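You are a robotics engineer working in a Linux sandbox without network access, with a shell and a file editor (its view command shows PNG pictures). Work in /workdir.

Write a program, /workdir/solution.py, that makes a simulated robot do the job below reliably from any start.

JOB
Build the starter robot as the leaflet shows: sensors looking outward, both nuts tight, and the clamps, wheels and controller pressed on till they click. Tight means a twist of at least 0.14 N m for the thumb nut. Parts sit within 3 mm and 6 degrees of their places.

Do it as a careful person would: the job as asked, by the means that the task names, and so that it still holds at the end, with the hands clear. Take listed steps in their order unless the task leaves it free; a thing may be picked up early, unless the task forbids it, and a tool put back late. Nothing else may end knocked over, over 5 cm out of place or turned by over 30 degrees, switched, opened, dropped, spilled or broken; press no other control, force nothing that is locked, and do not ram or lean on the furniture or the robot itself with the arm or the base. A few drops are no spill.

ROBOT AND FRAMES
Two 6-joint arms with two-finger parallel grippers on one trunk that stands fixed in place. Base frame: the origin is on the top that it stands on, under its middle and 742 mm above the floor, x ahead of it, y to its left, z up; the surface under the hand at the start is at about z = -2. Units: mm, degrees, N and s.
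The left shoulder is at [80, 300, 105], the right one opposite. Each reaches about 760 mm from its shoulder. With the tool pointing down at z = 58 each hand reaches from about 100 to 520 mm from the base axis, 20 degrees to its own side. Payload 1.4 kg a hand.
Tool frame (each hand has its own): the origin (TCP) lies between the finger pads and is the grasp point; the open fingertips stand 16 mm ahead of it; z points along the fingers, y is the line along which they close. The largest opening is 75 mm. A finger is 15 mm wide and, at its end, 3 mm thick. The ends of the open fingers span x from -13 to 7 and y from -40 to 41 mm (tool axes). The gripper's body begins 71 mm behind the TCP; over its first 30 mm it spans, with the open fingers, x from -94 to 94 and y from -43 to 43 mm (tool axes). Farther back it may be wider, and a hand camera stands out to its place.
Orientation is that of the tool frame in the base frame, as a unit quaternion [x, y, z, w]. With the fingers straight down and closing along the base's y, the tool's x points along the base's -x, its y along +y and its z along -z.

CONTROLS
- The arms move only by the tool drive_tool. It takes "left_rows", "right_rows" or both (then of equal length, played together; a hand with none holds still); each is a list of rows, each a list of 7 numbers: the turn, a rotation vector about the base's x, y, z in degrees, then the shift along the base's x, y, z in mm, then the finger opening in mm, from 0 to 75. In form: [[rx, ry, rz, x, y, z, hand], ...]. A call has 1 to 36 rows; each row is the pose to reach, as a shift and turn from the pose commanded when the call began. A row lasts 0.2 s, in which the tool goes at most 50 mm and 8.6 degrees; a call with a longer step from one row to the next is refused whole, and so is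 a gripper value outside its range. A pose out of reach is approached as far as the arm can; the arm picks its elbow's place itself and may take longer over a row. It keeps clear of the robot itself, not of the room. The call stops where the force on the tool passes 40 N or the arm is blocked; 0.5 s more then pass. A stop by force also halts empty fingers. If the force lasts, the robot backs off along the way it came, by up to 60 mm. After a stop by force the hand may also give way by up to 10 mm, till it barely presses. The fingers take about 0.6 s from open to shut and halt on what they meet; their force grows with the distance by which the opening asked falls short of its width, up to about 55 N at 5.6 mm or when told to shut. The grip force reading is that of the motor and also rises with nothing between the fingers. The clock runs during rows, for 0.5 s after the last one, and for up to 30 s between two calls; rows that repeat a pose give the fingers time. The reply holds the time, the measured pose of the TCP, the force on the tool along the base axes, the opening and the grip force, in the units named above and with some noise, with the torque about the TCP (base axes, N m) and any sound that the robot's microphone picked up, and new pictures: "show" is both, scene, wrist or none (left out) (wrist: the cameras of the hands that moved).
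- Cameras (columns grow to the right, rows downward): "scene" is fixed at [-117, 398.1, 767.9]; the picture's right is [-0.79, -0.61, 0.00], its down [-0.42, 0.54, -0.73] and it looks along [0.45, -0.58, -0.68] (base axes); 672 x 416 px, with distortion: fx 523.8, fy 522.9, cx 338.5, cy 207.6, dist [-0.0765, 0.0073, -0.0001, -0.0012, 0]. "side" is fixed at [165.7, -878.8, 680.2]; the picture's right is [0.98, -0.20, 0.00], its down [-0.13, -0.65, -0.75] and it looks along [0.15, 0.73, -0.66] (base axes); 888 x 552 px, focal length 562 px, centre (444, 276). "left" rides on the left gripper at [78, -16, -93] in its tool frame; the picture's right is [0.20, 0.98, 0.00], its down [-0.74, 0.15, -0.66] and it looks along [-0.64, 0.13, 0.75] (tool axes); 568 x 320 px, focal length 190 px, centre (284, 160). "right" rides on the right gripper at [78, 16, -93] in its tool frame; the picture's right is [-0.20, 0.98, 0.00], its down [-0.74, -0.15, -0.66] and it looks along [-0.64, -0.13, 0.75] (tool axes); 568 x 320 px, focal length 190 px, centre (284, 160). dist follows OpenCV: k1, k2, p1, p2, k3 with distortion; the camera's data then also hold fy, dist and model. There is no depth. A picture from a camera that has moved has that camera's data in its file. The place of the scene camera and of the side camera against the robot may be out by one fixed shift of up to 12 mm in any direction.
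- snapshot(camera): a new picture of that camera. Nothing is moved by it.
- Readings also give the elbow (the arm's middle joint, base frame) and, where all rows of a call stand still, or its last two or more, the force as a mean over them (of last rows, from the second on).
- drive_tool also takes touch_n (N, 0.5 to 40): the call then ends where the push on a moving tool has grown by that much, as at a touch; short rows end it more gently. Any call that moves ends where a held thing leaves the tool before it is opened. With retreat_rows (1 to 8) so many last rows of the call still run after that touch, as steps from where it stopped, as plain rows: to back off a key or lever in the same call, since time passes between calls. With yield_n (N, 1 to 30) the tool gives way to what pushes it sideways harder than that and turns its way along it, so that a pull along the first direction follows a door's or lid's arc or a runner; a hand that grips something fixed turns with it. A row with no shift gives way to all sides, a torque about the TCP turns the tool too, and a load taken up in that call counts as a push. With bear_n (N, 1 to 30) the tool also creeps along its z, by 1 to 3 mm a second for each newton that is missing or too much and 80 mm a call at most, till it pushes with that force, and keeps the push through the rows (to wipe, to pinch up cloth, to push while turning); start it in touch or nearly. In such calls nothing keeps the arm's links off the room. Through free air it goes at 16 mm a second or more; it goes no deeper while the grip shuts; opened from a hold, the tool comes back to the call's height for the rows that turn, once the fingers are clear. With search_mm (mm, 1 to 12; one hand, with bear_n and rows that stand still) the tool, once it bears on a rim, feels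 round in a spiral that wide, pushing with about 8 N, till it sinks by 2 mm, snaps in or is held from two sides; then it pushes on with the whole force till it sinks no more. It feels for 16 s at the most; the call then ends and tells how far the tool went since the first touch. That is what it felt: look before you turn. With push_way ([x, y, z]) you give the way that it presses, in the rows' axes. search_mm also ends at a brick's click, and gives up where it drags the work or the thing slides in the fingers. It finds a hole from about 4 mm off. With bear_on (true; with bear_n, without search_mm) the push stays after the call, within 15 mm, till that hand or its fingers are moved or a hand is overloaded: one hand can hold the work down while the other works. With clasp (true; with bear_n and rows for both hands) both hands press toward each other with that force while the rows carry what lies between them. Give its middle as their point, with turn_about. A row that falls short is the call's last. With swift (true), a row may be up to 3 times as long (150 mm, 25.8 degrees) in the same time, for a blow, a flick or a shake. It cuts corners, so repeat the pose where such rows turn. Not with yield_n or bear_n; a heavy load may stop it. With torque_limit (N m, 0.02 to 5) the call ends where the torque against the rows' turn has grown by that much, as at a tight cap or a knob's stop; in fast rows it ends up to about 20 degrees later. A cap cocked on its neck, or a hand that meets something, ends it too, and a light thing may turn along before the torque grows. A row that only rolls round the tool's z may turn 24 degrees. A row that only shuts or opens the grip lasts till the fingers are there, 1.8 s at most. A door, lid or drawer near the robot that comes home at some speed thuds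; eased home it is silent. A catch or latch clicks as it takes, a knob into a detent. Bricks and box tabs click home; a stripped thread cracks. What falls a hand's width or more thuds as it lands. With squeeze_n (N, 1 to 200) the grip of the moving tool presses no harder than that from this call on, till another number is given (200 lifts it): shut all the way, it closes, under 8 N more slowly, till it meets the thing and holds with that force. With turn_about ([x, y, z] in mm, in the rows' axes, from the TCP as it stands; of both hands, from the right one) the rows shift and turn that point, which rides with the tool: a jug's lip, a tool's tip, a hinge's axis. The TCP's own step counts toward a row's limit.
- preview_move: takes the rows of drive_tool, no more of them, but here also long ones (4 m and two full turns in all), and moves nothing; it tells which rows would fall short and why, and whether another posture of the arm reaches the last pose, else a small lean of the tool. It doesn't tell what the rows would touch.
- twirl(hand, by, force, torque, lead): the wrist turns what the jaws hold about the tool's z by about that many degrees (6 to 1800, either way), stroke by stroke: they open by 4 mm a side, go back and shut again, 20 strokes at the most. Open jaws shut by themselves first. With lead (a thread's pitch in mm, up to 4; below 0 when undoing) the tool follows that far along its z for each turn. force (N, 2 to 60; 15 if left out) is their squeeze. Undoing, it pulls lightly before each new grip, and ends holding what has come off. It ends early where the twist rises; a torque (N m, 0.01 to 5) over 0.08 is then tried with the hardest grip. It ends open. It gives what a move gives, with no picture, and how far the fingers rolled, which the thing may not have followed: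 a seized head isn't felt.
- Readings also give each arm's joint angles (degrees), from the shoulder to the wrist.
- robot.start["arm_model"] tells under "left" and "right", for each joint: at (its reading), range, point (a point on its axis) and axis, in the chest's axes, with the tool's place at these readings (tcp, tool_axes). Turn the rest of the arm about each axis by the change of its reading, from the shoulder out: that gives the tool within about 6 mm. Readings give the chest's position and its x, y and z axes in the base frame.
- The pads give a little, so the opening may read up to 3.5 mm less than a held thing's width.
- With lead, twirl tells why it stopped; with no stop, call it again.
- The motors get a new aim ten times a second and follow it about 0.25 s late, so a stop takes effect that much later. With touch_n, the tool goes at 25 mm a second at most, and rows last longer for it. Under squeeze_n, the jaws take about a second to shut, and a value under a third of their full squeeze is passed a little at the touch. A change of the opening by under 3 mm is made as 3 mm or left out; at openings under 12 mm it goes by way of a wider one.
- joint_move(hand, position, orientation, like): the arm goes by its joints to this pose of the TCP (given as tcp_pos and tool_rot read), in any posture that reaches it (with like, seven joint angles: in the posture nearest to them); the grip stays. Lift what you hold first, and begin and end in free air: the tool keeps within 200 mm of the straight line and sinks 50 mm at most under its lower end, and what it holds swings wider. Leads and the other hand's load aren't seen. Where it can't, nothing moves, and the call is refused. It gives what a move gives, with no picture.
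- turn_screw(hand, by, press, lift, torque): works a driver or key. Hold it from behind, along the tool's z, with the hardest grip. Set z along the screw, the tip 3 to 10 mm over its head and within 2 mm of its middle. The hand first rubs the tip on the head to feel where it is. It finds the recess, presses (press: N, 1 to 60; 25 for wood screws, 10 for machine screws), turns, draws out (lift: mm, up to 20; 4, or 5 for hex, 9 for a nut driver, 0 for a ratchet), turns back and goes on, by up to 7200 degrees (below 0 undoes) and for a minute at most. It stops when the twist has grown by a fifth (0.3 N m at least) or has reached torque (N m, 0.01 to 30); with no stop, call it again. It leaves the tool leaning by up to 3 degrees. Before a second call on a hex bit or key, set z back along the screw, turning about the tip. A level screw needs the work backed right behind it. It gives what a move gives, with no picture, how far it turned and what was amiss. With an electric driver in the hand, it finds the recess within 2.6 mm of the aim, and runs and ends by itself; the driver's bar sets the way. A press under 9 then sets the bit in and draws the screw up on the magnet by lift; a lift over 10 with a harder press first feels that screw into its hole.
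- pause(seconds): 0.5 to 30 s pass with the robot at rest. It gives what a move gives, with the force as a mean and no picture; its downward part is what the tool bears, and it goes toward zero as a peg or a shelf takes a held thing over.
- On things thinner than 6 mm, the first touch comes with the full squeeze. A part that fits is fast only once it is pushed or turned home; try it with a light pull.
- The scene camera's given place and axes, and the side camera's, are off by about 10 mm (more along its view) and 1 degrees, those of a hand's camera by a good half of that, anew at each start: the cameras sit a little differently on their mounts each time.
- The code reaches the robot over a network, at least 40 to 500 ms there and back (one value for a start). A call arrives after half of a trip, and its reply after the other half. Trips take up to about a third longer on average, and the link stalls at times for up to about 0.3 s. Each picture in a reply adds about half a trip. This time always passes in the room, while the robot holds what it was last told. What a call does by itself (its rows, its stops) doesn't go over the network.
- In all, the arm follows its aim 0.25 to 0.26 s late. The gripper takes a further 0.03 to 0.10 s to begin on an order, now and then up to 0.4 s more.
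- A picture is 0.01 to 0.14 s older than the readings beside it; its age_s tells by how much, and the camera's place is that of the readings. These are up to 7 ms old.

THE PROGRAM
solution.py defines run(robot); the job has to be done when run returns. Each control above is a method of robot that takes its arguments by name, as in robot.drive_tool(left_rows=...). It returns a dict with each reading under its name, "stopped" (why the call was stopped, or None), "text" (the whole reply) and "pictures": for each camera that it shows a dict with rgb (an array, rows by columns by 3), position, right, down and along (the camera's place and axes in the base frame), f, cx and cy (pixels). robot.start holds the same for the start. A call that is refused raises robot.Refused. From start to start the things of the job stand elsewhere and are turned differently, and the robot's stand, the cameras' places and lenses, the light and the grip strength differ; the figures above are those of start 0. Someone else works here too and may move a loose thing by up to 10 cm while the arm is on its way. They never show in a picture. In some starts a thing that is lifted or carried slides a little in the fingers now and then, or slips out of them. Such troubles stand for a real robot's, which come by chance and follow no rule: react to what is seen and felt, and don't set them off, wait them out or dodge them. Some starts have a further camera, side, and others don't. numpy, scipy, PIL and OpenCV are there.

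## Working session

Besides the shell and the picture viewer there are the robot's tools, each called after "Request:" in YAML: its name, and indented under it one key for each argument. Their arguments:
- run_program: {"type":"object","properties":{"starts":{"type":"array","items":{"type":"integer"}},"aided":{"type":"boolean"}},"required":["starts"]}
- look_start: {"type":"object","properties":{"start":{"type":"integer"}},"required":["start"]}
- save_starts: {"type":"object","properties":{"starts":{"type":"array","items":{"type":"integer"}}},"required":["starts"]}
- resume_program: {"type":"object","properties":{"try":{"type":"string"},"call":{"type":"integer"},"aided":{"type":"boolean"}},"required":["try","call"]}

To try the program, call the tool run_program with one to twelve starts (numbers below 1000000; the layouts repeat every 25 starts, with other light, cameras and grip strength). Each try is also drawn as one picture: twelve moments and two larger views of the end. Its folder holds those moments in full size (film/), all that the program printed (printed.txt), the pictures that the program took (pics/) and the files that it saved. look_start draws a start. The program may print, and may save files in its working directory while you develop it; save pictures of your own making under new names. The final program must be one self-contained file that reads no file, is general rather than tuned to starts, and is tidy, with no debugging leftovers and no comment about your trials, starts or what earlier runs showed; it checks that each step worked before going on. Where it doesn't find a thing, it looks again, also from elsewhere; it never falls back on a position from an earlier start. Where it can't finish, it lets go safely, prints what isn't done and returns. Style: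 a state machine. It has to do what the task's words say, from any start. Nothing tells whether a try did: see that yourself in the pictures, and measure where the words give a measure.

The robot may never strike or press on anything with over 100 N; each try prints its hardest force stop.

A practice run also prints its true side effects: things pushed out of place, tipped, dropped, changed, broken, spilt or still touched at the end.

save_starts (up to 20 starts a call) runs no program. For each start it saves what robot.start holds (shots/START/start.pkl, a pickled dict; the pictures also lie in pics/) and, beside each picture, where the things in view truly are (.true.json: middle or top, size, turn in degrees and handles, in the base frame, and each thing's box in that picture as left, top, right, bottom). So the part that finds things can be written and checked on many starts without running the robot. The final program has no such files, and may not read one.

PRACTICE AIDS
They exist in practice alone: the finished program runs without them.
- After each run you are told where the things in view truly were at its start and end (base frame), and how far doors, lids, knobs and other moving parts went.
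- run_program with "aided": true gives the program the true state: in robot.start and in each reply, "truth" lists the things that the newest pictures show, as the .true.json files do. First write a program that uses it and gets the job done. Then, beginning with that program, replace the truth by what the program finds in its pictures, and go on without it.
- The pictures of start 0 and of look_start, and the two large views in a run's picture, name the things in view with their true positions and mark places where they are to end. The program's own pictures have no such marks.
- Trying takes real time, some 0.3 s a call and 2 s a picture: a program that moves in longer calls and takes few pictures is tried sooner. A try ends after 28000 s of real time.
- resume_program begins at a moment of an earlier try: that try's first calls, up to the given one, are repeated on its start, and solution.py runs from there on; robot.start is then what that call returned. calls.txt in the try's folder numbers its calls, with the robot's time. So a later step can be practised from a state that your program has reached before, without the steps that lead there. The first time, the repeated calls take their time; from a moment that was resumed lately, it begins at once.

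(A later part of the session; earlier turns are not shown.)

```bash
cd /workdir && wc -l src/*.py dev/*.py && ls runs | tail -30
```

```text
   161 src/a_geometry.py
   125 src/b_solids.py
    72 src/c_shapes.py
   186 src/d_picture.py
    83 src/e_world.py
   160 src/f_kit.py
   133 src/g_arms.py
   198 src/h_room.py
   117 src/i_eyes.py
    44 src/ia_leaflet.py
   133 src/ia_spotting.py
   230 src/ib_survey.py
   247 src/j_plans.py
   258 src/k_skills.py
   127 src/l_fastening.py
   158 src/m_builder.py
    83 dev/aid.py
    26 dev/rec.py
  2541 total
034_start11
035_start11
036_start6
037_start6
038_start11
039_start0
039_start12
039_start15
039_start19
039_start2
039_start3
039_start6
039_start8
040_start0
040_start1
040_start10
040_start12
040_start15
040_start16
040_start2
040_start20
040_start22
040_start5
040_start6
040_start8
041_start6
042_start1
042_start10
042_start16
042_start3
```

```bash
cd /workdir && cat src/k_skills.py
```

```text
# ------------------------------------------------------------------ taking, setting down and fitting parts

HARDEST, HOME, CREEP = 32.0, 1.7, 1.0


def scatter(count):
    """The points of a spiral that fills the plane evenly, from its middle out."""
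    return np.sqrt(count) * np.cos(2.4 * count + np.array([0, np.pi / 2, 0]))


class Handler(Planner):
    aside = np.zeros(3)

    def watch(self, arm, reply, thing, first=False):
        """Takes in a picture that has to show the thing, and what the arm holds."""
        supports = self.look(arm, reply, thing)
        if first and thing is not self.chassis and supports[thing] and self.faces_about(arm, Picture(reply["pictures"][arm.hand]), thing):
            self.turn_about(thing)
            raise Trouble(f"the {thing.kind.name} faces the other way")
        for wanted in (arm.held, thing):
            if wanted and supports[wanted] < SEEN * (0.5 if wanted is arm.held else 1):
                raise Lost(wanted)
        return supports

    def straddle(self, thing, stance, pose):
        """Brings the open fingers round the pinch of a stance at a pose in the frame of a thing."""
        arm, pinch = stance.arm, stance.grasp.pinch

        def tool(back):
            return self.over_floor(self.pose(thing) @ pose @ stance.twin @ stance.grasp.tool, pinch) @ shift(z=-back)

        self.watch(arm, self.travel(arm, arm.posture(tool(HOVER)), stance.gap, show="wrist"), thing, first=True)
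        self.watch(arm, arm.move(tool(30), 12, show="wrist"), thing)
        arm.settle(tool(22), 2.5)
        self.watch(arm, arm.move(tool(11), 5, show="wrist"), thing)
        if not arm.settle(tool(CREEP)) < 6:
            raise Trouble(f"something keeps the fingers from the {thing.kind.name}")

    def pick(self, thing, stance):
        arm, pinch = stance.arm, stance.grasp.pinch
        self.straddle(thing, stance, SAME)
        self.look(arm, arm.grip(pinch.width + 5, show="wrist"), thing)
        arm.grip(0, squeeze_n=30)
        if arm.gap > pinch.width + 3:
            arm.grip(stance.gap)
            arm.settle(shift(z=3.5) @ arm.tool)
            arm.grip(0)
        pads = shift(z=-PAD) @ inv(arm.tool) @ self.pose(thing) @ stance.twin @ stance.grasp.tool @ shift(z=PAD)
        if not -4 < arm.gap - pinch.width < 2:
            arm.grip(stance.gap)
            raise Lost(thing)
        self.odd *= 1 - around(self.middle(thing), 25)
        if thing.kind.name + " stand" in KINDS and thing.offset is SAME:
            self.things.append(Thing(KINDS[thing.kind.name + " stand"], thing.place, SAME))
        pads = to_pose(to_step(pads) * (0, 1, 0, 1, 0, 1))
        arm.held, arm.grasp, thing.place = thing, stance.grasp, None
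        arm.first_hold = thing.offset = shift(z=PAD) @ pads @ shift(z=-PAD) @ inv(stance.grasp.tool)
        arm.move(shift(z=12) @ arm.tool @ shift(z=-3), 5)
        self.watch(arm, arm.move(shift(z=10) @ arm.tool @ shift(z=-25), show="wrist"), thing)
        log(" picked", round(arm.gap - pinch.width, 1), to_step(thing.offset @ stance.grasp.tool))

    def release(self, arm, width):
        """Opens the fingers as far as leaves them the most room on both their sides."""
        arm.held, obstacles = None, self.obstacles(arm.held)
        gap = max(np.ceil(width + np.arange(1.2, 10)),
                  key=lambda gap: min(self.clearance(arm, arm.tool, gap, obstacles), (gap - width) / 2) - abs(gap - width - 5) / 50)
        arm.grip(gap)
        log(" release", gap - width, round(arm.gap - gap, 1))
        if arm.gap < gap - 1:
            self.work_loose(arm, width)

    def work_loose(self, arm, width):
        """Frees fingers that have opened against something: tries smaller openings till the chassis stays behind as they rise."""
        start, play = arm.tool, arm.gap - width
        for share in (0.7, 0.95, 0.4):
            arm.grip(0)
            before = self.touch_look(arm, arm.grip(width + 0.2 + share * play, show="wrist"))[self.chassis]
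            if self.touch_look(arm, arm.move(start @ shift(z=-13), 4, show="wrist"))[self.chassis] >= 0.75 * before:
                return
            arm.move(start, 4)

    def set_down(self, thing, stance):
        """Puts the held part on the table at a station."""
        arm, station = stance.arm, stance.station

        def tool(height):
            return shift(z=height) @ station.pose @ stance.twin @ inv(thing.offset)

        def height():
            return carry(self.pose(thing), thing.kind.solid.corners)[:, 2].min() - self.world.table

        self.watch(arm, self.travel(arm, arm.joints_for(tool(40)), show="wrist"), thing)
        self.watch(arm, arm.move(tool(9), 10, show="wrist"), thing)
        arm.move(tool(4), 3)
        lag = arm.lag
        arm.move(shift(z=-height() - 4) @ arm.tool, 2.5)
        arm.ease((lag + arm.lag) / 2)
        log(" set", round(height(), 1))
        if height() > 4:
            self.odd += (self.shown + 1) * around(self.middle(thing), 15)
            raise Trouble(f"something lies where the {thing.kind.name} was to be put")
        lies = shift(*self.middle(thing) - carry(station.lies, thing.kind.solid.middle)) @ station.lies
        self.release(arm, stance.grasp.pinch.width)
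        thing.place, thing.offset = self.world.new_place(), station.rest
        self.world.put(thing.place, lies @ inv(station.rest), (3, 3, 4))
        self.upset.add(thing.kind)
        arm.ease(lag)
        self.watch(arm, self.withdraw(arm), thing)

    def slide(self, handle, here, there):
        """Slides the chassis over the table by a part of it."""
        arm, start, pinch = here.arm, self.pose(self.chassis), here.grasp.pinch
        offset = inv(start) @ here.station.pose
        self.straddle(self.chassis, here, offset)
        arm.grip(0, squeeze_n=20)
        start, goal, lag = self.pose(self.chassis), there.station.pose @ inv(offset), arm.lag
        hold, count = inv(start) @ arm.tool, int(np.abs(apart(start, goal)).max() / 4) + 2
        postures = [arm.joints_for(between(start, goal, share) @ hold) for share in np.linspace(0, 1, count)]
        arm.send([joints + lag + arm.strain(joints, self.world.tool(arm.hand, joints)[:3, 3], (0, 0, -2)) for joints in postures])
        self.world.put(self.chassis.place, arm.tool @ inv(hold), (3, 3, 4))
        self.release(arm, max(arm.gap + 1, pinch.width))
        arm.ease(lag)
        self.watch(arm, self.withdraw(arm), self.chassis)

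    def aim(self, seat, height, snuggle=-1.0):
        """The shift of a part that is so far short of its seat, and so far toward a wall that guides it in."""
        return np.dot((height, snuggle), (seat.way, seat.wall)) + np.cross(seat.way, self.aside)

    def seat_tool(self, thing, stance, *shortfall):
        """The tool's pose with the held part short of its seat."""
        seat = stance.station.seat
        return self.pose(self.chassis) @ shift(*self.aim(seat, *shortfall)) @ seat.pose @ stance.twin @ inv(thing.offset)

    def seat_error(self, thing, stance):
        """The turn and shift of the held part from its seat, in the chassis' axes."""
        middle = shift(*thing.kind.solid.middle)
        return apart(stance.station.seat.pose @ stance.twin @ middle, inv(self.pose(self.chassis)) @ self.pose(thing) @ middle)

    def seat_height(self, thing, stance):
        return self.seat_error(thing, stance)[3:] @ stance.station.seat.way

    def line_up(self, thing, stance):
        """Brings the held part to just short of where it meets its seat."""
        arm, seat = stance.arm, stance.station.seat
        for height in (9, 4.5, 1.8, 4, 1.8, 4, 1.8)[bool(self.aside.any()):]:
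            self.watch(arm, arm.move(self.seat_tool(thing, stance, seat.entry + height), 6, show="wrist"), self.chassis)
            miss = self.seat_error(thing, stance)[3:] - self.aim(seat, seat.entry)
            if height < 2 and length(np.cross(miss, seat.way)) < 0.8:
                break
        if length(miss) > 7:
            raise Awkward(f"something is in the way of the {thing.kind.name}")
        log(" above", self.seat_error(thing, stance), truth(self, thing, stance))

    def touch_look(self, arm, reply, *fitted):
        """Takes in a picture after a touch that may have shifted the chassis."""
        self.world.loosen(self.chassis.place, 1.5)
        return self.look(arm, reply, self.chassis, *fitted)

    def sink(self, thing, stance, lag):
        """Lets the held part into its seat as far as it goes under a light push; gives how far it has yet to go."""
        arm, seat, before = stance.arm, stance.station.seat, np.inf
        while seat.snug - 1 < (height := self.seat_height(thing, stance)) < before - 1:
            snuggle = -1 if height > seat.entry - 1.3 else 2.5 * (height > seat.snug + 0.5)
            before, postures = height, arm.line(self.seat_tool(thing, stance, min(height, seat.entry + 1) - 5, snuggle), 2)
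            self.touch_look(arm, arm.send(np.add(postures + postures[-1:], lag), show="wrist"))
            log("  in", self.seat_error(thing, stance), arm.force, truth(self, thing, stance))
        return height

    def sweep(self, thing, stance, count):
        """Slides the held part, which rests on a rim, across the middle of its seat, each time a little differently."""
        arm, seat, start, axes = stance.arm, stance.station.seat, stance.arm.tool, self.pose(self.chassis)[:3, :3]
        miss, ray = self.seat_error(thing, stance)[3:], unit(self.middle(thing) - arm.camera[:3, 3]) @ axes
        rise, slope = np.clip(min(np.subtract(seat.rims, miss @ seat.way), key=abs), -1.5, 1.5), ray @ seat.way
        miss += ray * rise * slope / (slope ** 2 + 0.1) + 0.3 * scatter(count + 0.1)
        across = axes @ (np.cross(seat.way, np.cross(seat.way, miss)) + np.sign(seat.entry - 1.3 - miss @ seat.way) * np.multiply(seat.wall, 1.5))
        for _ in range(9):
            arm.play(arm.line(shift(*unit(across) * 2.2) @ arm.tool, 1.2))
            if apart(start, arm.tool)[3:] @ unit(across) > length(across) + 0.9:
                break
        log("  wiggled", self.seat_error(thing, stance), arm.force, truth(self, thing, stance))

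    def press(self, arm, seat, lag, force):
        """Presses down with about this force and lets off again; gives the force to try next."""
        foot, before = carry(self.pose(self.chassis), seat.foot), arm.tool
        arm.ease(lag + arm.strain(arm.joints, foot, self.pose(self.chassis)[:3, :3] @ seat.push * force))
        felt = length(arm.force)
        reply = arm.ease(lag, show="wrist")
        dragged = (carry(arm.tool @ inv(before), foot) - foot)[:2]
        if length(dragged) > 3:
            self.world.put(self.chassis.place, shift(*dragged) @ self.pose(self.chassis), 2)
        self.touch_look(arm, reply)
        return min(force * min(1.35, HARDEST / (felt + 1)), 1.15 * HARDEST)

    def insert(self, thing, stance, attempt):
        """Feels the held part into its seat and presses it, if it is pressed from above; gives whether it is in."""
        arm, seat = stance.arm, stance.station.seat
        lag, force, presses = arm.lag, 15 if seat.snug else 6, 0
        for count in range(7):
            height = self.sink(thing, stance, lag)
            if not seat.short and height < seat.snug + 2.5:
                harder = self.press(arm, seat, lag, force)
                log("  pushed", self.seat_error(thing, stance), round(force), truth(self, thing, stance))
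                height = self.seat_height(thing, stance)
                thing.home = self.clicked if seat.hold else height < HOME
                if height < seat.snug + 1.2:
                    force, presses = harder, presses + 1
            if thing.home or presses > 3 or count > 1 + presses or (seat.short and height < self.deepest(thing, stance) + 1.2):
                break
            self.sweep(thing, stance, count + 2 * attempt)
        arm.ease(lag)
        return thing.home or height < self.deepest(thing, stance) + 1.5 + attempt * (not seat.snug)

    def deepest(self, thing, stance):
        """How far short of its seat the held part is when it binds, or when the fingers meet what is built."""
        arm, seat, built = stance.arm, stance.station.seat, [(part.kind, self.pose(part)) for part in self.fitted]
        return next((height for height in np.arange(seat.snug, seat.snug + 4, 0.5)
                     if self.clearance(arm, self.seat_tool(thing, stance, height), arm.gap, built) > -0.5), seat.snug)

    def withdraw(self, arm):
        """Draws the opened fingers out of the work."""
        goal = arm.tool @ shift(z=-45)
        reply = arm.move(goal, 8, show="wrist")
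        return arm.move(goal, 8, show="wrist") if reply["stopped"] else reply

    def fit(self, thing, stance):
        """Puts the held part into its seat and lets go."""
        arm, seat = stance.arm, stance.station.seat
        self.clicked, self.aside = False, np.zeros(3)
        hover = shift(z=25) @ self.seat_tool(thing, stance, seat.entry + 3)
        self.watch(arm, self.travel(arm, arm.joints_for(hover), show="wrist"), self.chassis)
        for attempt in range(6):
            self.aside = 0.6 * scatter(attempt) * (-1) ** self.setbacks
            self.line_up(thing, stance)
            if attempt == 5:
                raise Trouble(f"the {thing.kind.name} does not go in")
            if self.insert(thing, stance, attempt):
                break
        height = 0 if thing.home else self.seat_height(thing, stance)
        self.release(arm, stance.grasp.pinch.width)
        thing.place, thing.offset, thing.seat = self.chassis.place, shift(*np.multiply(seat.way, height)) @ seat.pose, seat
        thing.tries = 0
        self.fitted.append(thing)
        self.inspect(arm, thing)

    def inspect(self, arm, thing):
        """Draws the hand off a fitted part and sees whether that is in its seat, and how deep."""
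        support = self.touch_look(arm, self.withdraw(arm), thing)[thing]
        if not thing.seat.hold and support > SEEN:
            thing.home = abs(thing.proud) < HOME + (1.5 if thing.home else 0.5 + 0.3 * thing.tries)
        elif thing.seat.hold in ("hooks", "shaft", "click"):
            thing.home = self.clicked
        log(" fitted", thing.kind.name, thing.home, round(thing.proud, 1), round(support, 2), truth(self, thing))
        if thing.home:
            thing.offset = thing.seat.pose
        elif support < SEEN / 2 and thing.tries > 1:
            raise Lost(thing)
```

```bash
cd /workdir && cat src/l_fastening.py src/m_builder.py
```

```text
# ------------------------------------------------------------------ making parts fast

SNUG_TWIST, TIGHT_TWIST, THREAD = 0.11, 0.26, 6.05 * 360


class Fastener(Handler):
    def squeeze_on(self, wheel):
        """Presses a wheel home between its hub and the back of its motor."""
        motor = min((thing for thing in self.fitted if thing.kind is KINDS["motor"]), key=lambda thing: length(apart(thing.offset, wheel.offset)[3:]))
        stance = self.stance_at(AXLE_ENDS, self.pose(motor))
        arm = stance.arm
        self.straddle(self.chassis, stance, motor.offset)
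        for force in (20, 35, 55):
            if not self.clicked:
                self.touch_look(arm, arm.grip(0, squeeze_n=force, show="wrist"))
                log("  squeezed", force, arm.gap, truth(self, wheel))
        width = arm.gap + 1
        self.release(arm, width)
        self.inspect(arm, wheel)
        if width < 46 and not wheel.home:
            raise Lost(wheel)

    def press_on(self, thing):
        """Presses a part from above with the shut fingertips till it clicks."""
        top = shift(*carry(thing.offset, thing.kind.solid.middle)[:2], carry(thing.offset, thing.kind.solid.corners)[:, 2].max())
        stance, force = self.stance_at(FINGERTIPS, self.pose(self.chassis) @ top), 24
        arm = stance.arm
        self.straddle(self.chassis, stance, top)
        lag = arm.lag
        for _ in range(3):
            if not self.clicked:
                force = self.press(arm, thing.seat, lag, force)
        self.inspect(arm, thing)

    def press_again(self, thing):
        """Takes hold of a part that stands proud of its seat and presses it in."""
        stance = self.stance_at(thing.kind, self.pose(thing), thing)
        arm = stance.arm
        self.straddle(self.chassis, stance, between(thing.seat.pose, thing.offset, 0.7))
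        lag = arm.lag
        arm.grip(0, squeeze_n=45)
        self.press(arm, thing.seat, lag, 0.9 * HARDEST if thing.seat.snug else 12)
        self.release(arm, stance.grasp.pinch.width)
        self.inspect(arm, thing)

    def bracing(self, helper, nut):
        """The stance in which the helper holds the chassis down and leaves the most room over the nut, or None."""
        middle, worker = self.middle(nut), self.other(helper)
        forearm = np.linspace(middle[:2], BASE[worker.hand][:2], 8)
        stations = [Station(self, BRACE, self.pose(self.chassis) @ spot, self.obstacles()) for spot in BRACE_SPOTS]
        for station in stations:
            hull = (station.tools[..., :3, :3] @ HAND_POINTS[::3].T + station.tools[..., :3, 3:]).swapaxes(-1, -2) - middle
            near = np.hypot(length(hull[..., :2]), 3 * np.maximum(45 - hull[..., 2], 0)).min(-1)
            wrist = length((station.tools @ (-44, 0, -240, 1))[..., None, :2] - forearm).min(-1)
            crowding = np.maximum(125 - near, 0) / 2 + np.maximum(210 - wrist, 0) / 3
            station.surcharge([crowding if arm is helper else np.inf for arm in self.arms])
        stances = first_carry(stations, stations)[1]
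        return stances and stances[0]

    def nut_tool(self, nut, angle):
        return self.pose(self.chassis) @ nut.seat.pose @ turn(z=-angle) @ ON_THREAD.tool

    def stroke(self, brace, nut):
        """The longest run of angles through which the hand that does not brace can turn the nut."""
        arm, obstacles, gap = self.other(brace.arm), self.obstacles(nut), ON_THREAD.pinch.gap
        helper = [(HAND, brace.station.pose @ brace.twin @ brace.grasp.tool)]

        def free(tool):
            return (joint_room(arm.joints_for(tool)) > 6 and self.clearance(arm, tool, gap, obstacles) > -1 and
                    all(self.clearance(arm, tool @ shift(z=-back), gap, helper) > 12 for back in (0, HOVER)))

        marks = "".join("x" if free(self.nut_tool(nut, angle)) else "-" for angle in range(0, 360, 8))
        return 8 * np.arange(*max(re.finditer("x*", 2 * marks), key=lambda run: len(run[0])).span())

    def twist(self, arm, nut, angles):
        """Turns a nut through one stroke, in ever smaller steps as it comes down and grows tight, and lets go."""
        lag, angle, twists = arm.lag, angles[0], [0]
        arm.grip(0, squeeze_n=200)
        if abs(arm.gap - ON_THREAD.pinch.width) > 4:
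            arm.grip(ON_THREAD.pinch.gap)
            raise Lost(nut) if self.setbacks else Trouble("the fingers missed the nut")
        while angle < angles[-1] and not nut.home:
            step = min(3 if nut.twist > SNUG_TWIST else max(THREAD - 150 - nut.screwed, 16), angles[-1] - angle)
            postures = [arm.joints_for(self.nut_tool(nut, mark)) for mark in np.linspace(angle, angle + step, int(step / 8.1) + 2)]
            arm.send([joints + lag + arm.strain(joints, self.middle(nut), (0, 0, -2)) for joints in postures])
            angle, nut.screwed, nut.twist = angle + step, nut.screwed + step, max(arm.torque[2], nut.twist - 0.02)
            twists.append(arm.torque[2])
            nut.home = np.mean(twists[-2:]) > TIGHT_TWIST
        log("  twist", len(twists) - 1, np.mean(twists[-2:]))
        arm.send([arm.joints + lag], ON_THREAD.pinch.gap)

    def turn_back(self, arm, nut, angles):
        """Lifts the open fingers off a nut, turns them back to the start of their stroke and sets them on again."""
        over = shift(z=-15)
        marks = [arm.joints_for(arm.tool @ over)] + [arm.joints_for(self.nut_tool(nut, angle) @ over) for angle in angles[::-1]]
        marks = [joints for joints in marks[:-1] if joints[5] <= marks[0][5]] + marks[-1:]
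        postures = arm.line(arm.tool @ over, 5) + [joints for pair in zip(marks, marks[1:]) for joints in postures_between(arm.hand, *pair, 48)]
        if self.touch_look(arm, arm.send(np.add(postures + marks[-1:], arm.free_lag), show="wrist"))[self.chassis] < 0.8 * SEEN:
            raise Trouble("the chassis gave way")
        arm.settle(self.nut_tool(nut, angles[0]) @ over, 4)
        arm.settle(self.nut_tool(nut, angles[0]), 2)
        log("    ", truth(self, nut))

    def screw_down(self, nut):
        """Turns a nut down stroke by stroke till it is tight, while the other hand holds the chassis."""
        braces = filter(None, (self.bracing(arm, nut) for arm in self.arms))
        brace, angles = max(((brace, self.stroke(brace, nut)) for brace in braces), key=lambda way: len(way[1]), default=(None, []))
        log("brace", brace and (brace.arm.hand, round(brace.cost)), 8 * len(angles))
        if len(angles) < (12 if awkwardness(self.pose(self.chassis)) > 3 and self.slides < 2 else 5):
            raise Awkward("the two hands have no room at the nut")
        helper, arm = brace.arm, self.other(brace.arm)
        self.straddle(self.chassis, brace, inv(self.pose(self.chassis)) @ brace.station.pose)
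        lag, helper.busy = helper.lag, True
        helper.ease(lag + helper.strain(helper.joints, carry(helper.tool, (0, 0, 16)), (0, 0, -18)))
        self.world.loosen(self.chassis.place, 2)
        self.straddle(self.chassis, Stance(None, arm, ON_THREAD, turn(z=-angles[0]), ON_THREAD.pinch.gap), nut.seat.pose)
        braced, most = helper.tool, max(nut.screwed, THREAD) + 360
        self.twist(arm, nut, angles)
        while not nut.home and nut.screwed < most and length(apart(braced, helper.tool)[3:]) < 12:
            self.turn_back(arm, nut, angles)
            self.twist(arm, nut, angles)
        self.touch_look(arm, self.withdraw(arm))
        helper.ease(lag)
        self.touch_look(helper, self.withdraw(helper))
        helper.busy = False


# ------------------------------------------------------------------ the state machine

PARTS = [kind for kind in KINDS.values() if kind.pinches]
PATIENCE = 6


class Builder(Fastener):
    """Each state is a method that does one step and gives the next state."""

    def __init__(self, robot):
        super().__init__(robot)
        self.part = self.taking = self.putting = self.trouble = None

    def build(self, state):
        while state:
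            try:
                state = state()
            except (Trouble, ArithmeticError, LookupError, ValueError) as trouble:
                log("TROUBLE", repr(trouble), where(trouble))
                self.trouble = trouble
                if isinstance(trouble, Awkward) and self.slides < 3:
                    state = self.shift_chassis
                else:
                    self.setbacks += 1
                    state = self.recover if self.setbacks < PATIENCE else self.finish

    def open_seats(self):
        """The empty seats of the leaflet's first step that is not done."""
        empty = [seat for seat in SEATS if not any(thing.seat is seat for thing in self.fitted)]
        return [seat for seat in empty if seat.kind is empty[0].kind]

    def orient(self):
        self.locate_leaflet()
        for arm in self.arms:
            self.leave_leaflet(arm)
        self.survey(PARTS, 36)
        self.refine_leaflet(0)
        return self.choose

    def choose(self):
        log("", save(self))
        seats = self.open_seats()
        if any(thing not in self.things for thing in self.fitted) or not self.all_of(KINDS["chassis"]):
            return self.seek_chassis
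        if not all(thing.home for thing in self.fitted):
            return self.fasten
        if not seats:
            return self.finish
        if all(thing.seat for thing in self.all_of(seats[0].kind)):
            return self.seek_part
        if self.setbacks in (2, 4) and self.trouble:
            return self.put_aside
        self.part, self.taking, self.putting = self.plan(seats)
        return self.deliver if self.holder(self.part) else self.take

    def seek_chassis(self):
        self.survey([KINDS["chassis"]], 25)
        if self.lacking([KINDS["chassis"]]):
            raise Trouble("the chassis was not found")
        for thing in self.fitted:
            thing.place = self.chassis.place
        self.things += self.fitted
        return self.choose

    def seek_part(self):
        kind = self.open_seats()[0].kind
        self.survey([kind], 6)
        self.upset |= set(self.lacking([kind]))
        self.survey([kind], 25)
        if all(thing.seat for thing in self.all_of(kind)):
            raise Trouble(f"no {kind.name} was found")
        return self.choose

    def take(self):
        self.pick(self.part, self.taking)
        return self.deliver

    def deliver(self):
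        if self.putting.station.seat:
            self.fit(self.part, self.putting)
            if self.part.home:
                self.setbacks = self.slides = 0
        else:
            self.set_down(self.part, self.putting)
        return self.choose

    def put_aside(self):
        """Empties the hands, so that a part can be taken afresh."""
        self.trouble = None
        for arm in self.arms:
            if arm.held:
                self.set_down(arm.held, self.plan_rest(arm))
        return self.choose

    def shift_chassis(self):
        self.slides += 1
        self.lift_hands()
        self.slide(*self.plan_slide())
        return self.choose

    def fasten(self):
        part = self.part = next(thing for thing in self.fitted if not thing.home)
        if part.tries and part.proud > part.seat.snug + 1.5 and not part.screwed:
            return self.take_out
        ways = {"": self.press_again, "hooks": self.press_on, "click": self.press_on, "shaft": self.squeeze_on, "thread": self.screw_down}
        part.tries += 1
        ways[part.seat.hold](part)
        if not part.home:
            raise Trouble(f"the {part.kind.name} is not fast")
        self.setbacks = self.slides = 0
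        return self.choose

    def take_out(self):
        """Takes a part that has missed its seat off the chassis again."""
        part, stance = self.part, self.stance_at(self.part.kind, self.pose(self.part), self.part)
        self.fitted.remove(part)
        part.seat, part.place = None, self.world.new_place()
        self.world.put(part.place, self.pose(self.chassis), 2)
        self.pick(part, stance)
        return self.choose

    def recover(self):
        """Forgets what was lost and takes the hands up out of the work."""
        if isinstance(self.trouble, Lost):
            thing, arm = self.trouble.thing, self.holder(self.trouble.thing)
            if not arm or arm.gap < 6:
                self.forget(thing)
            if arm and arm.gap < 6:
                arm.held = None
                self.upset.add(thing.kind)
            if thing.seat:
                self.fitted.remove(thing)
                self.upset.add(thing.kind)
        self.lift_hands()
        return self.choose

    def lift_hands(self):
        for arm in sorted(self.arms, key=lambda arm: arm.busy):
            if arm.tool[2, 3] < self.world.table + 85:
                arm.command, arm.busy = None, False
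                arm.move(shift(z=10) @ arm.tool @ shift(z=arm.tool[2, 3] - self.world.table - 85), 8)

    def finish(self):
        """Puts down what is held, takes the hands clear of the work and tells what isn't done."""
        trouble = self.trouble
        for step in (self.lift_hands, self.put_aside, *(functools.partial(self.stand_back, arm) for arm in self.arms)):
            with contextlib.suppress(Trouble, ArithmeticError, LookupError, ValueError):
                step()
        left = [seat.kind.name for seat in SEATS if not any(thing.seat is seat and thing.home for thing in self.fitted)]
        print(f"Stopped because {trouble}. Not done: {', '.join(left)}." if left else "The starter robot is built.")

    def stand_back(self, arm):
        self.make_way(arm, self.middle(self.chassis)[None] + [(0, 0, 0), (0, 0, 100)])


def run(robot):
    builder = Builder(robot)
    builder.build(builder.orient)
```

```bash
cd /workdir && cat src/f_kit.py src/g_arms.py
```

```text
# ------------------------------------------------------------------ the kit: how its parts lie, are held and go together

PAD = 10.0


@dataclass(eq=False)
class Pinch:
    """Where the pads take a part: they close along the frame's y from so much room, and their tips keep over the floor."""
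    frame: np.ndarray
    width: float
    cost: float = 0.0
    room: float = 14.0
    floor: float = 2.6

    @property
    def gap(self):
        return self.width + self.room


@dataclass(eq=False)
class Grasp:
    """A pinch and the tool's pose for it, in the part's frame."""
    pinch: Pinch
    tool: np.ndarray


@dataclass(eq=False)
class Kind:
    name: str
    count: int
    solid: Solid
    colours: list = field(default_factory=list)
    pinches: list = field(default_factory=list)
    twins: list = field(default_factory=lambda: [SAME])
    falls: list = field(default_factory=list)
    leans: dict = field(default_factory=lambda: {0: 0})
    easy_tilt: float = 20.0

    def __post_init__(self):
        self.about_turn = shift(*self.solid.middle) @ turn(z=180) @ shift(*-self.solid.middle)
        self.skeleton = self.solid.skeleton(3 if self.solid.radius < 100 else self.solid.radius / 12)
        self.rests = [SAME] + [shift(*-carry(fall, self.solid.middle)[:2], -carry(fall, self.solid.corners)[:, 2].min()) @ fall
                               for fall in self.falls]
        self.grasps = [Grasp(pinch, pinch.frame @ turn(z=flip) @ turn(y=tilt) @ DOWN @ shift(z=-PAD))
                       for pinch in self.pinches for flip in (0, 180) for tilt in np.arange(-180, 180, 11.25)]

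    def stands(self):
        """The rests in which the part may be put down, each with the leans from which it tips back into it."""
        axes = [pinch.frame[:3, 1] for pinch in self.pinches]
        return [(self.rests[index], {tuple(angle * axis) for angle in np.arange(-lean, lean + 1, 11.25) for axis in axes})
                for index, lean in self.leans.items()]

    def turned(self, pose):
        """By how many degrees a pose in the part's frame differs from the nearest of its twins."""
        return np.arccos(min(max(np.trace(pose @ twin) for twin in self.twins) / 2 - 1, 1)) / RAD

    def period(self, rest):
        """The turn on the table after which a part that rests like this looks the same."""
        return 360 / sum((rest @ twin @ inv(rest))[2, 2] > 0.999 for twin in self.twins)


@dataclass(eq=False)
class Seat:
    """A part's pose on the chassis, and how far out of it, along way, it may land on rims and begins to bind."""
    kind: Kind
    pose: np.ndarray
    rims: tuple
    snug: float = 0.0
    hold: str = ""
    way: tuple = (0, 0, 1)
    wall: tuple = (0, 0, 0)
    slant: float = 0.0

    @property
    def entry(self):
        return self.rims[0]

    @property
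    def foot(self):
        """Where a push on the part passes into the chassis."""
        return np.r_[np.median(carry(self.pose, self.kind.skeleton), 0)[:2], carry(self.pose, self.kind.solid.corners)[:, 2].min() + 4]

    @property
    def push(self):
        """The way to push on the part: at the chassis' edge it slants inward, so as not to tip it."""
        return np.r_[-self.slant * unit(self.foot[:2]), -1]

    @property
    def short(self):
        """How far short of its seat the part is brought, if it is made fast in a step of its own."""
        return self.snug * (self.hold in ("hooks", "shaft", "thread"))


@dataclass(eq=False)
class Thing:
    """A thing rides at offset on a place of the world, or in the tool of the arm that holds it."""
    kind: Kind
    place: np.ndarray
    offset: np.ndarray
    seat: Seat = None
    belief: float = 0.0
    lead: float = 0.0
    home: bool = False
    screwed: float = 0.0
    twist: float = 0.0
    tries: int = 0

    @property
    def proud(self):
        """How far it stands out of its seat."""
        return apart(self.seat.pose, self.offset)[3:] @ self.seat.way

    @property
    def sure(self):
        """Whether enough views agree that it is there, and on the way it lies."""
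        return self.belief >= 1.5 and self.lead >= 0.2


def spins(axis, count, height=0.0):
    return [shift(z=height) @ turn(**{axis: 360 * index / count}) @ shift(z=-height) for index in range(count)]


ACROSS = turn(z=90)
KINDS = {kind.name: kind for kind in (
    Kind("chassis", 1, CHASSIS, [BLUE], [Pinch(shift(0, POSTS[0][1], PLATE + 23) @ ACROSS, 57, room=18)]),
    Kind("motor", 2, MOTOR, [BRASS, BRONZE], [Pinch(shift(z=15), 16), Pinch(shift(z=17) @ ACROSS, 36.3, 16, floor=11)], spins("x", 4, 8)),
    Kind("clamp", 2, CLAMP, [ORANGE], [Pinch(shift(-4, 0, 6.9) @ turn(y=-90), 23), Pinch(shift(-10.8, 0, 6.9) @ turn(y=-90) @ ACROSS, 13.8)],
         spins("x", 2, 6.9), [turn(y=90), turn(y=-90), turn(x=90)],
         {0: 0, 1: 22.5}),
    Kind("wheel", 2, WHEEL, [BLACK], [Pinch(shift(z=24), 40), Pinch(shift(z=38) @ ACROSS, 12, 30)], spins("x", 24, 24), [SAME, turn(y=90), turn(y=-90)], {1: 0}),
    Kind("battery", 1, BATTERY, [YELLOW], [Pinch(shift(z=13.5), 22), Pinch(shift(z=13.5) @ ACROSS, 44, 10)], spins("z", 2), [turn(x=90), turn(x=180)]),
    Kind("sensor", 3, SENSOR, [BLACK, GREEN, RED], [Pinch(shift(z=20) @ ACROSS, 18), Pinch(shift(z=29), 8, 24, floor=23)],
         falls=[turn(x=-93), turn(x=70), turn(y=90), turn(y=-90)]),
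    Kind("spacer", 4, SPACER, [CREAM], [Pinch(shift(z=21), 12)], spins("z", 24), [turn(x=90)], {0: 11.25}),
    Kind("deck", 1, DECK, [JADE], [Pinch(shift(z=21.5) @ ACROSS, 21), Pinch(shift(z=22), 34.8, 24)], falls=[SAME], leans={1: 0}),
    Kind("nut", 2, NUT, [BRASS], [Pinch(shift(z=12.5), 22)], spins("z", 24), [turn(x=180), turn(x=90)]),
    Kind("controller", 1, CONTROLLER, [NAVY], [Pinch(shift(0, -3, 17.8) @ ACROSS, 13.6, floor=11.6), Pinch(shift(z=11), 37, 10)],
         falls=[turn(y=180), turn(y=110), turn(y=-110)]),
    Kind("strip", 1, STRIP, [WHITE], twins=spins("z", 2)),
    Kind("wheel stand", 2, WHEEL_STAND), Kind("deck stand", 1, DECK_STAND), Kind("leaflet", 1, LEAFLET))}

SIDES = ((1, SAME), (-1, turn(z=180)))
ON_PLATE = shift(z=PLATE)
SEATS = [
    *[Seat(KINDS["motor"], ON_PLATE @ shift(24 * side, AXLE) @ facing, (9.5, 6.8, 5), 2.8, wall=(-side, 0, 0)) for side, facing in SIDES],
    *[Seat(KINDS["clamp"], ON_PLATE @ shift(24 * side, AXLE, 9.6) @ turn(y=90) @ shift(z=-6.9), (16, 6.8), 4, "hooks") for side, _ in SIDES],
    *[Seat(KINDS["wheel"], ON_PLATE @ shift(53 * side, AXLE, -16) @ facing, (10,), 3, "shaft", (side, 0, 0)) for side, facing in SIDES],
    Seat(KINDS["battery"], ON_PLATE @ shift(0, -17.5, 1.4), (3,)),
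    *[Seat(KINDS["sensor"], ON_PLATE @ slot, (7.9,), 5, slant=0.2) for slot in SLOTS],
    *[Seat(KINDS["spacer"], ON_PLATE @ shift(x, y), (37 if y > AXLE else 30.7,)) for x, y in POSTS],
    Seat(KINDS["deck"], ON_PLATE @ shift(0, AXLE, 12), (13, 7)),
    *[Seat(KINDS["nut"], ON_PLATE @ shift(x, y, 26), (11.2,), 5.5, "thread") for x, y in POSTS[2:]],
    Seat(KINDS["controller"], ON_PLATE @ shift(0, AXLE, 26.6), (7,), 6.5, "click")]
AXLE_ENDS = Kind("axle", 0, MOTOR, pinches=[Pinch(shift(10, 0, 16.2) @ ACROSS, 56, room=8, floor=PLATE + 10.2)])
FINGERTIPS = Kind("top of a part", 0, MOTOR, pinches=[Pinch(shift(z=9), 0, room=0)], twins=spins("z", 12), easy_tilt=2.5)
BRACE = Kind("top of the chassis", 0, MOTOR, pinches=[Pinch(shift(z=11) @ turn(x=lean), 0, room=0) for lean in (0, 32, 50)], twins=spins("z", 18))
ON_THREAD = Grasp(Pinch(SAME, 22, room=11), shift(z=14 + PAD) @ DOWN @ shift(1.3))
BRACE_SPOTS = [shift(x, -17, PLATE + height) for x, height in ((-33, 0), (-11, 16.4), (11, 16.4), (33, 0))]


# ------------------------------------------------------------------ moving one arm

READING_SIGNS = {"left": np.array([-1, 1, 1, 1, -1, -1]), "right": np.ones(6)}
STIFFNESS = np.array([80.0, 80, 80, 10, 10, 10])
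STICKING = np.array([1.3, 1.3, 1.3, 3, 3, 3])
WIDE = 75.0


class Trouble(Exception):
    """A step did not work out."""


class Lost(Trouble):
    """A thing is not where it was thought to be."""

    def __init__(self, thing):
        super().__init__(f"the {thing.kind.name} is not where it was")
        self.thing = thing


class Awkward(Trouble):
    """The chassis stands badly for the next step."""


class Arm:
    """One arm with its readings, its camera and what it holds. Poses given to it are true ones."""

    def __init__(self, hand, world, call):
        self.hand, self.world, self.call = hand, world, call
        self.joints = self.command = self.held = self.grasp = self.first_hold = None
        self.gap = self.opening = WIDE
        self.force, self.torque, self.free_lag = np.zeros(3), np.zeros(3), np.zeros(6)
        self.mount, self.busy = MOUNTS[hand], False

    def read(self, reply):
        angles = np.array(reply[self.hand + "_joint angles"])[[0, 1, 3, 4, 5, 6]] - (0, 0, 0, 0, 90, 0)
        pose = shift(*reply[self.hand + "_tcp_pos"])
        pose[:3, :3] = Rotation.from_quat(reply[self.hand + "_tool_rot"]).as_matrix()
        pose[:3, :3] = between(forward(self.hand, angles * READING_SIGNS[self.hand]), pose, 0.4)[:3, :3]
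        joints = inverse(self.hand, pose)
        if self.joints is not None and np.abs(joints - self.joints).max() > 0.3:
            self.world.travel(self.hand, np.abs(joints - self.joints).max())
        self.joints, self.gap = joints, reply[self.hand + "_finger_gap"]
        self.force = np.array(reply.get(self.hand + "_mean force", reply[self.hand + "_force"]))
        self.torque = np.array(reply[self.hand + "_torque"])

    @property
    def tool(self):
        return self.world.tool(self.hand, self.joints)

    @property
    def camera(self):
        return self.tool @ self.mount

    def joints_for(self, pose):
        return self.world.joints(self.hand, pose)

    @property
    def lag(self):
        """By how much the soft joints trail their command."""
        return np.zeros(6) if self.command is None else self.command - self.joints

    def send(self, commands, opening=None, show=None, **options):
        """One row for each commanded posture. An unknown command is first set to where the arm is."""
        if opening is not None:
            self.opening = float(np.clip(opening, 0, WIDE))
        if self.command is None:
            self.command = np.clip(self.joints, LOWEST + 1, HIGHEST - 1)
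            pose = forward(self.hand, self.command)
            self.call("joint_move", hand=self.hand, position=pose[:3, 3].tolist(),
                      orientation=Rotation.from_matrix(pose[:3, :3]).as_quat().tolist())
        commands = np.clip(commands, LOWEST + 0.3, HIGHEST - 0.3)
        for first in range(0, len(commands), 36):
            start, part = forward(self.hand, self.command), commands[first:first + 36]
            rows = [np.r_[apart(start, forward(self.hand, joints)), self.opening].tolist() for joints in part]
            if show and first + 36 >= len(commands):
                options["show"] = show
            self.command = None
            reply = self.call("drive_tool", **{self.hand + "_rows": rows}, **options)
            if reply["stopped"] or "out of reach" in reply["text"]:
                self.command = self.joints if "now the measured one" in reply["text"] else None
                break
            self.command = part[-1]
        return reply

    def play(self, postures, opening=None, **options):
        """Goes through the postures, leading the joints by as much as they trail now."""
        return self.send(np.add(postures, self.lag), opening, **options)

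    def ease(self, lag, **options):
        """Takes back the push that has built up since the joints trailed by lag."""
        return self.send(postures_between(self.hand, self.joints + self.lag, self.joints + lag, 8), **options)

    def posture(self, pose):
        """The joints for a pose; where the arm's reach ends, the tool leans outward instead of falling short."""
        outward = np.r_[unit(np.cross(pose[:3, 3] - BASE[self.hand], (0, 0, 1))), 0, 0, 0]
        for lean in range(30):
            joints = self.joints_for(moved(pose, lean * outward))
            if joints[2] > LOWEST[2] + 3 and joints[3] < HIGHEST[3] - 2:
                break
        return joints

    def line(self, goal, pace=20.0):
        """The postures on the straight way to goal, pace mm apart at most."""
        start = self.tool
        step = to_step(inv(start) @ goal)
        count = int(max(length(step[:3]) / min(8, pace / 2), length(step[3:]) / pace)) + 1
        return [self.posture(between(start, goal, (index + 1) / count)) for index in range(count)]

    def move(self, goal, pace=20.0, **options):
        """Goes straight to the goal, with no more lead than the joints need in free air."""
        postures, lag = self.line(goal, pace), np.clip(self.lag, self.free_lag - STICKING, self.free_lag + STICKING)
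        return self.send(np.add(postures + postures[-1:] * ("show" in options), lag), **options)

    def settle(self, goal, tolerance=1.0):
        """Creeps up to the goal, again and again while the sticking joints leave the tool short of it; gives the miss."""
        for count in range(5):
            miss = length(apart(self.tool, goal)[3:])
            if miss < tolerance or count == 4 or length(self.force) > 12:
                return miss
            self.move(goal, 3)

    def grip(self, opening, **options):
        return self.play([self.joints], opening, **options)

    def strain(self, joints, point, force, moment=(0, 0, 0)):
        """By how much to lead the soft joints so that the hand puts this force (N) and moment (N mm) on a point."""
        frames = joint_frames(self.hand, joints)
        point = carry(frames[-1] @ inv(self.world.tool(self.hand, joints)), point)
        torques = np.array([(np.cross(point - frame[:3, 3], force) + moment) @ frame[:3, axis] for frame, axis in zip(frames, AXES)])
        return torques / 1000 / STIFFNESS / RAD
```

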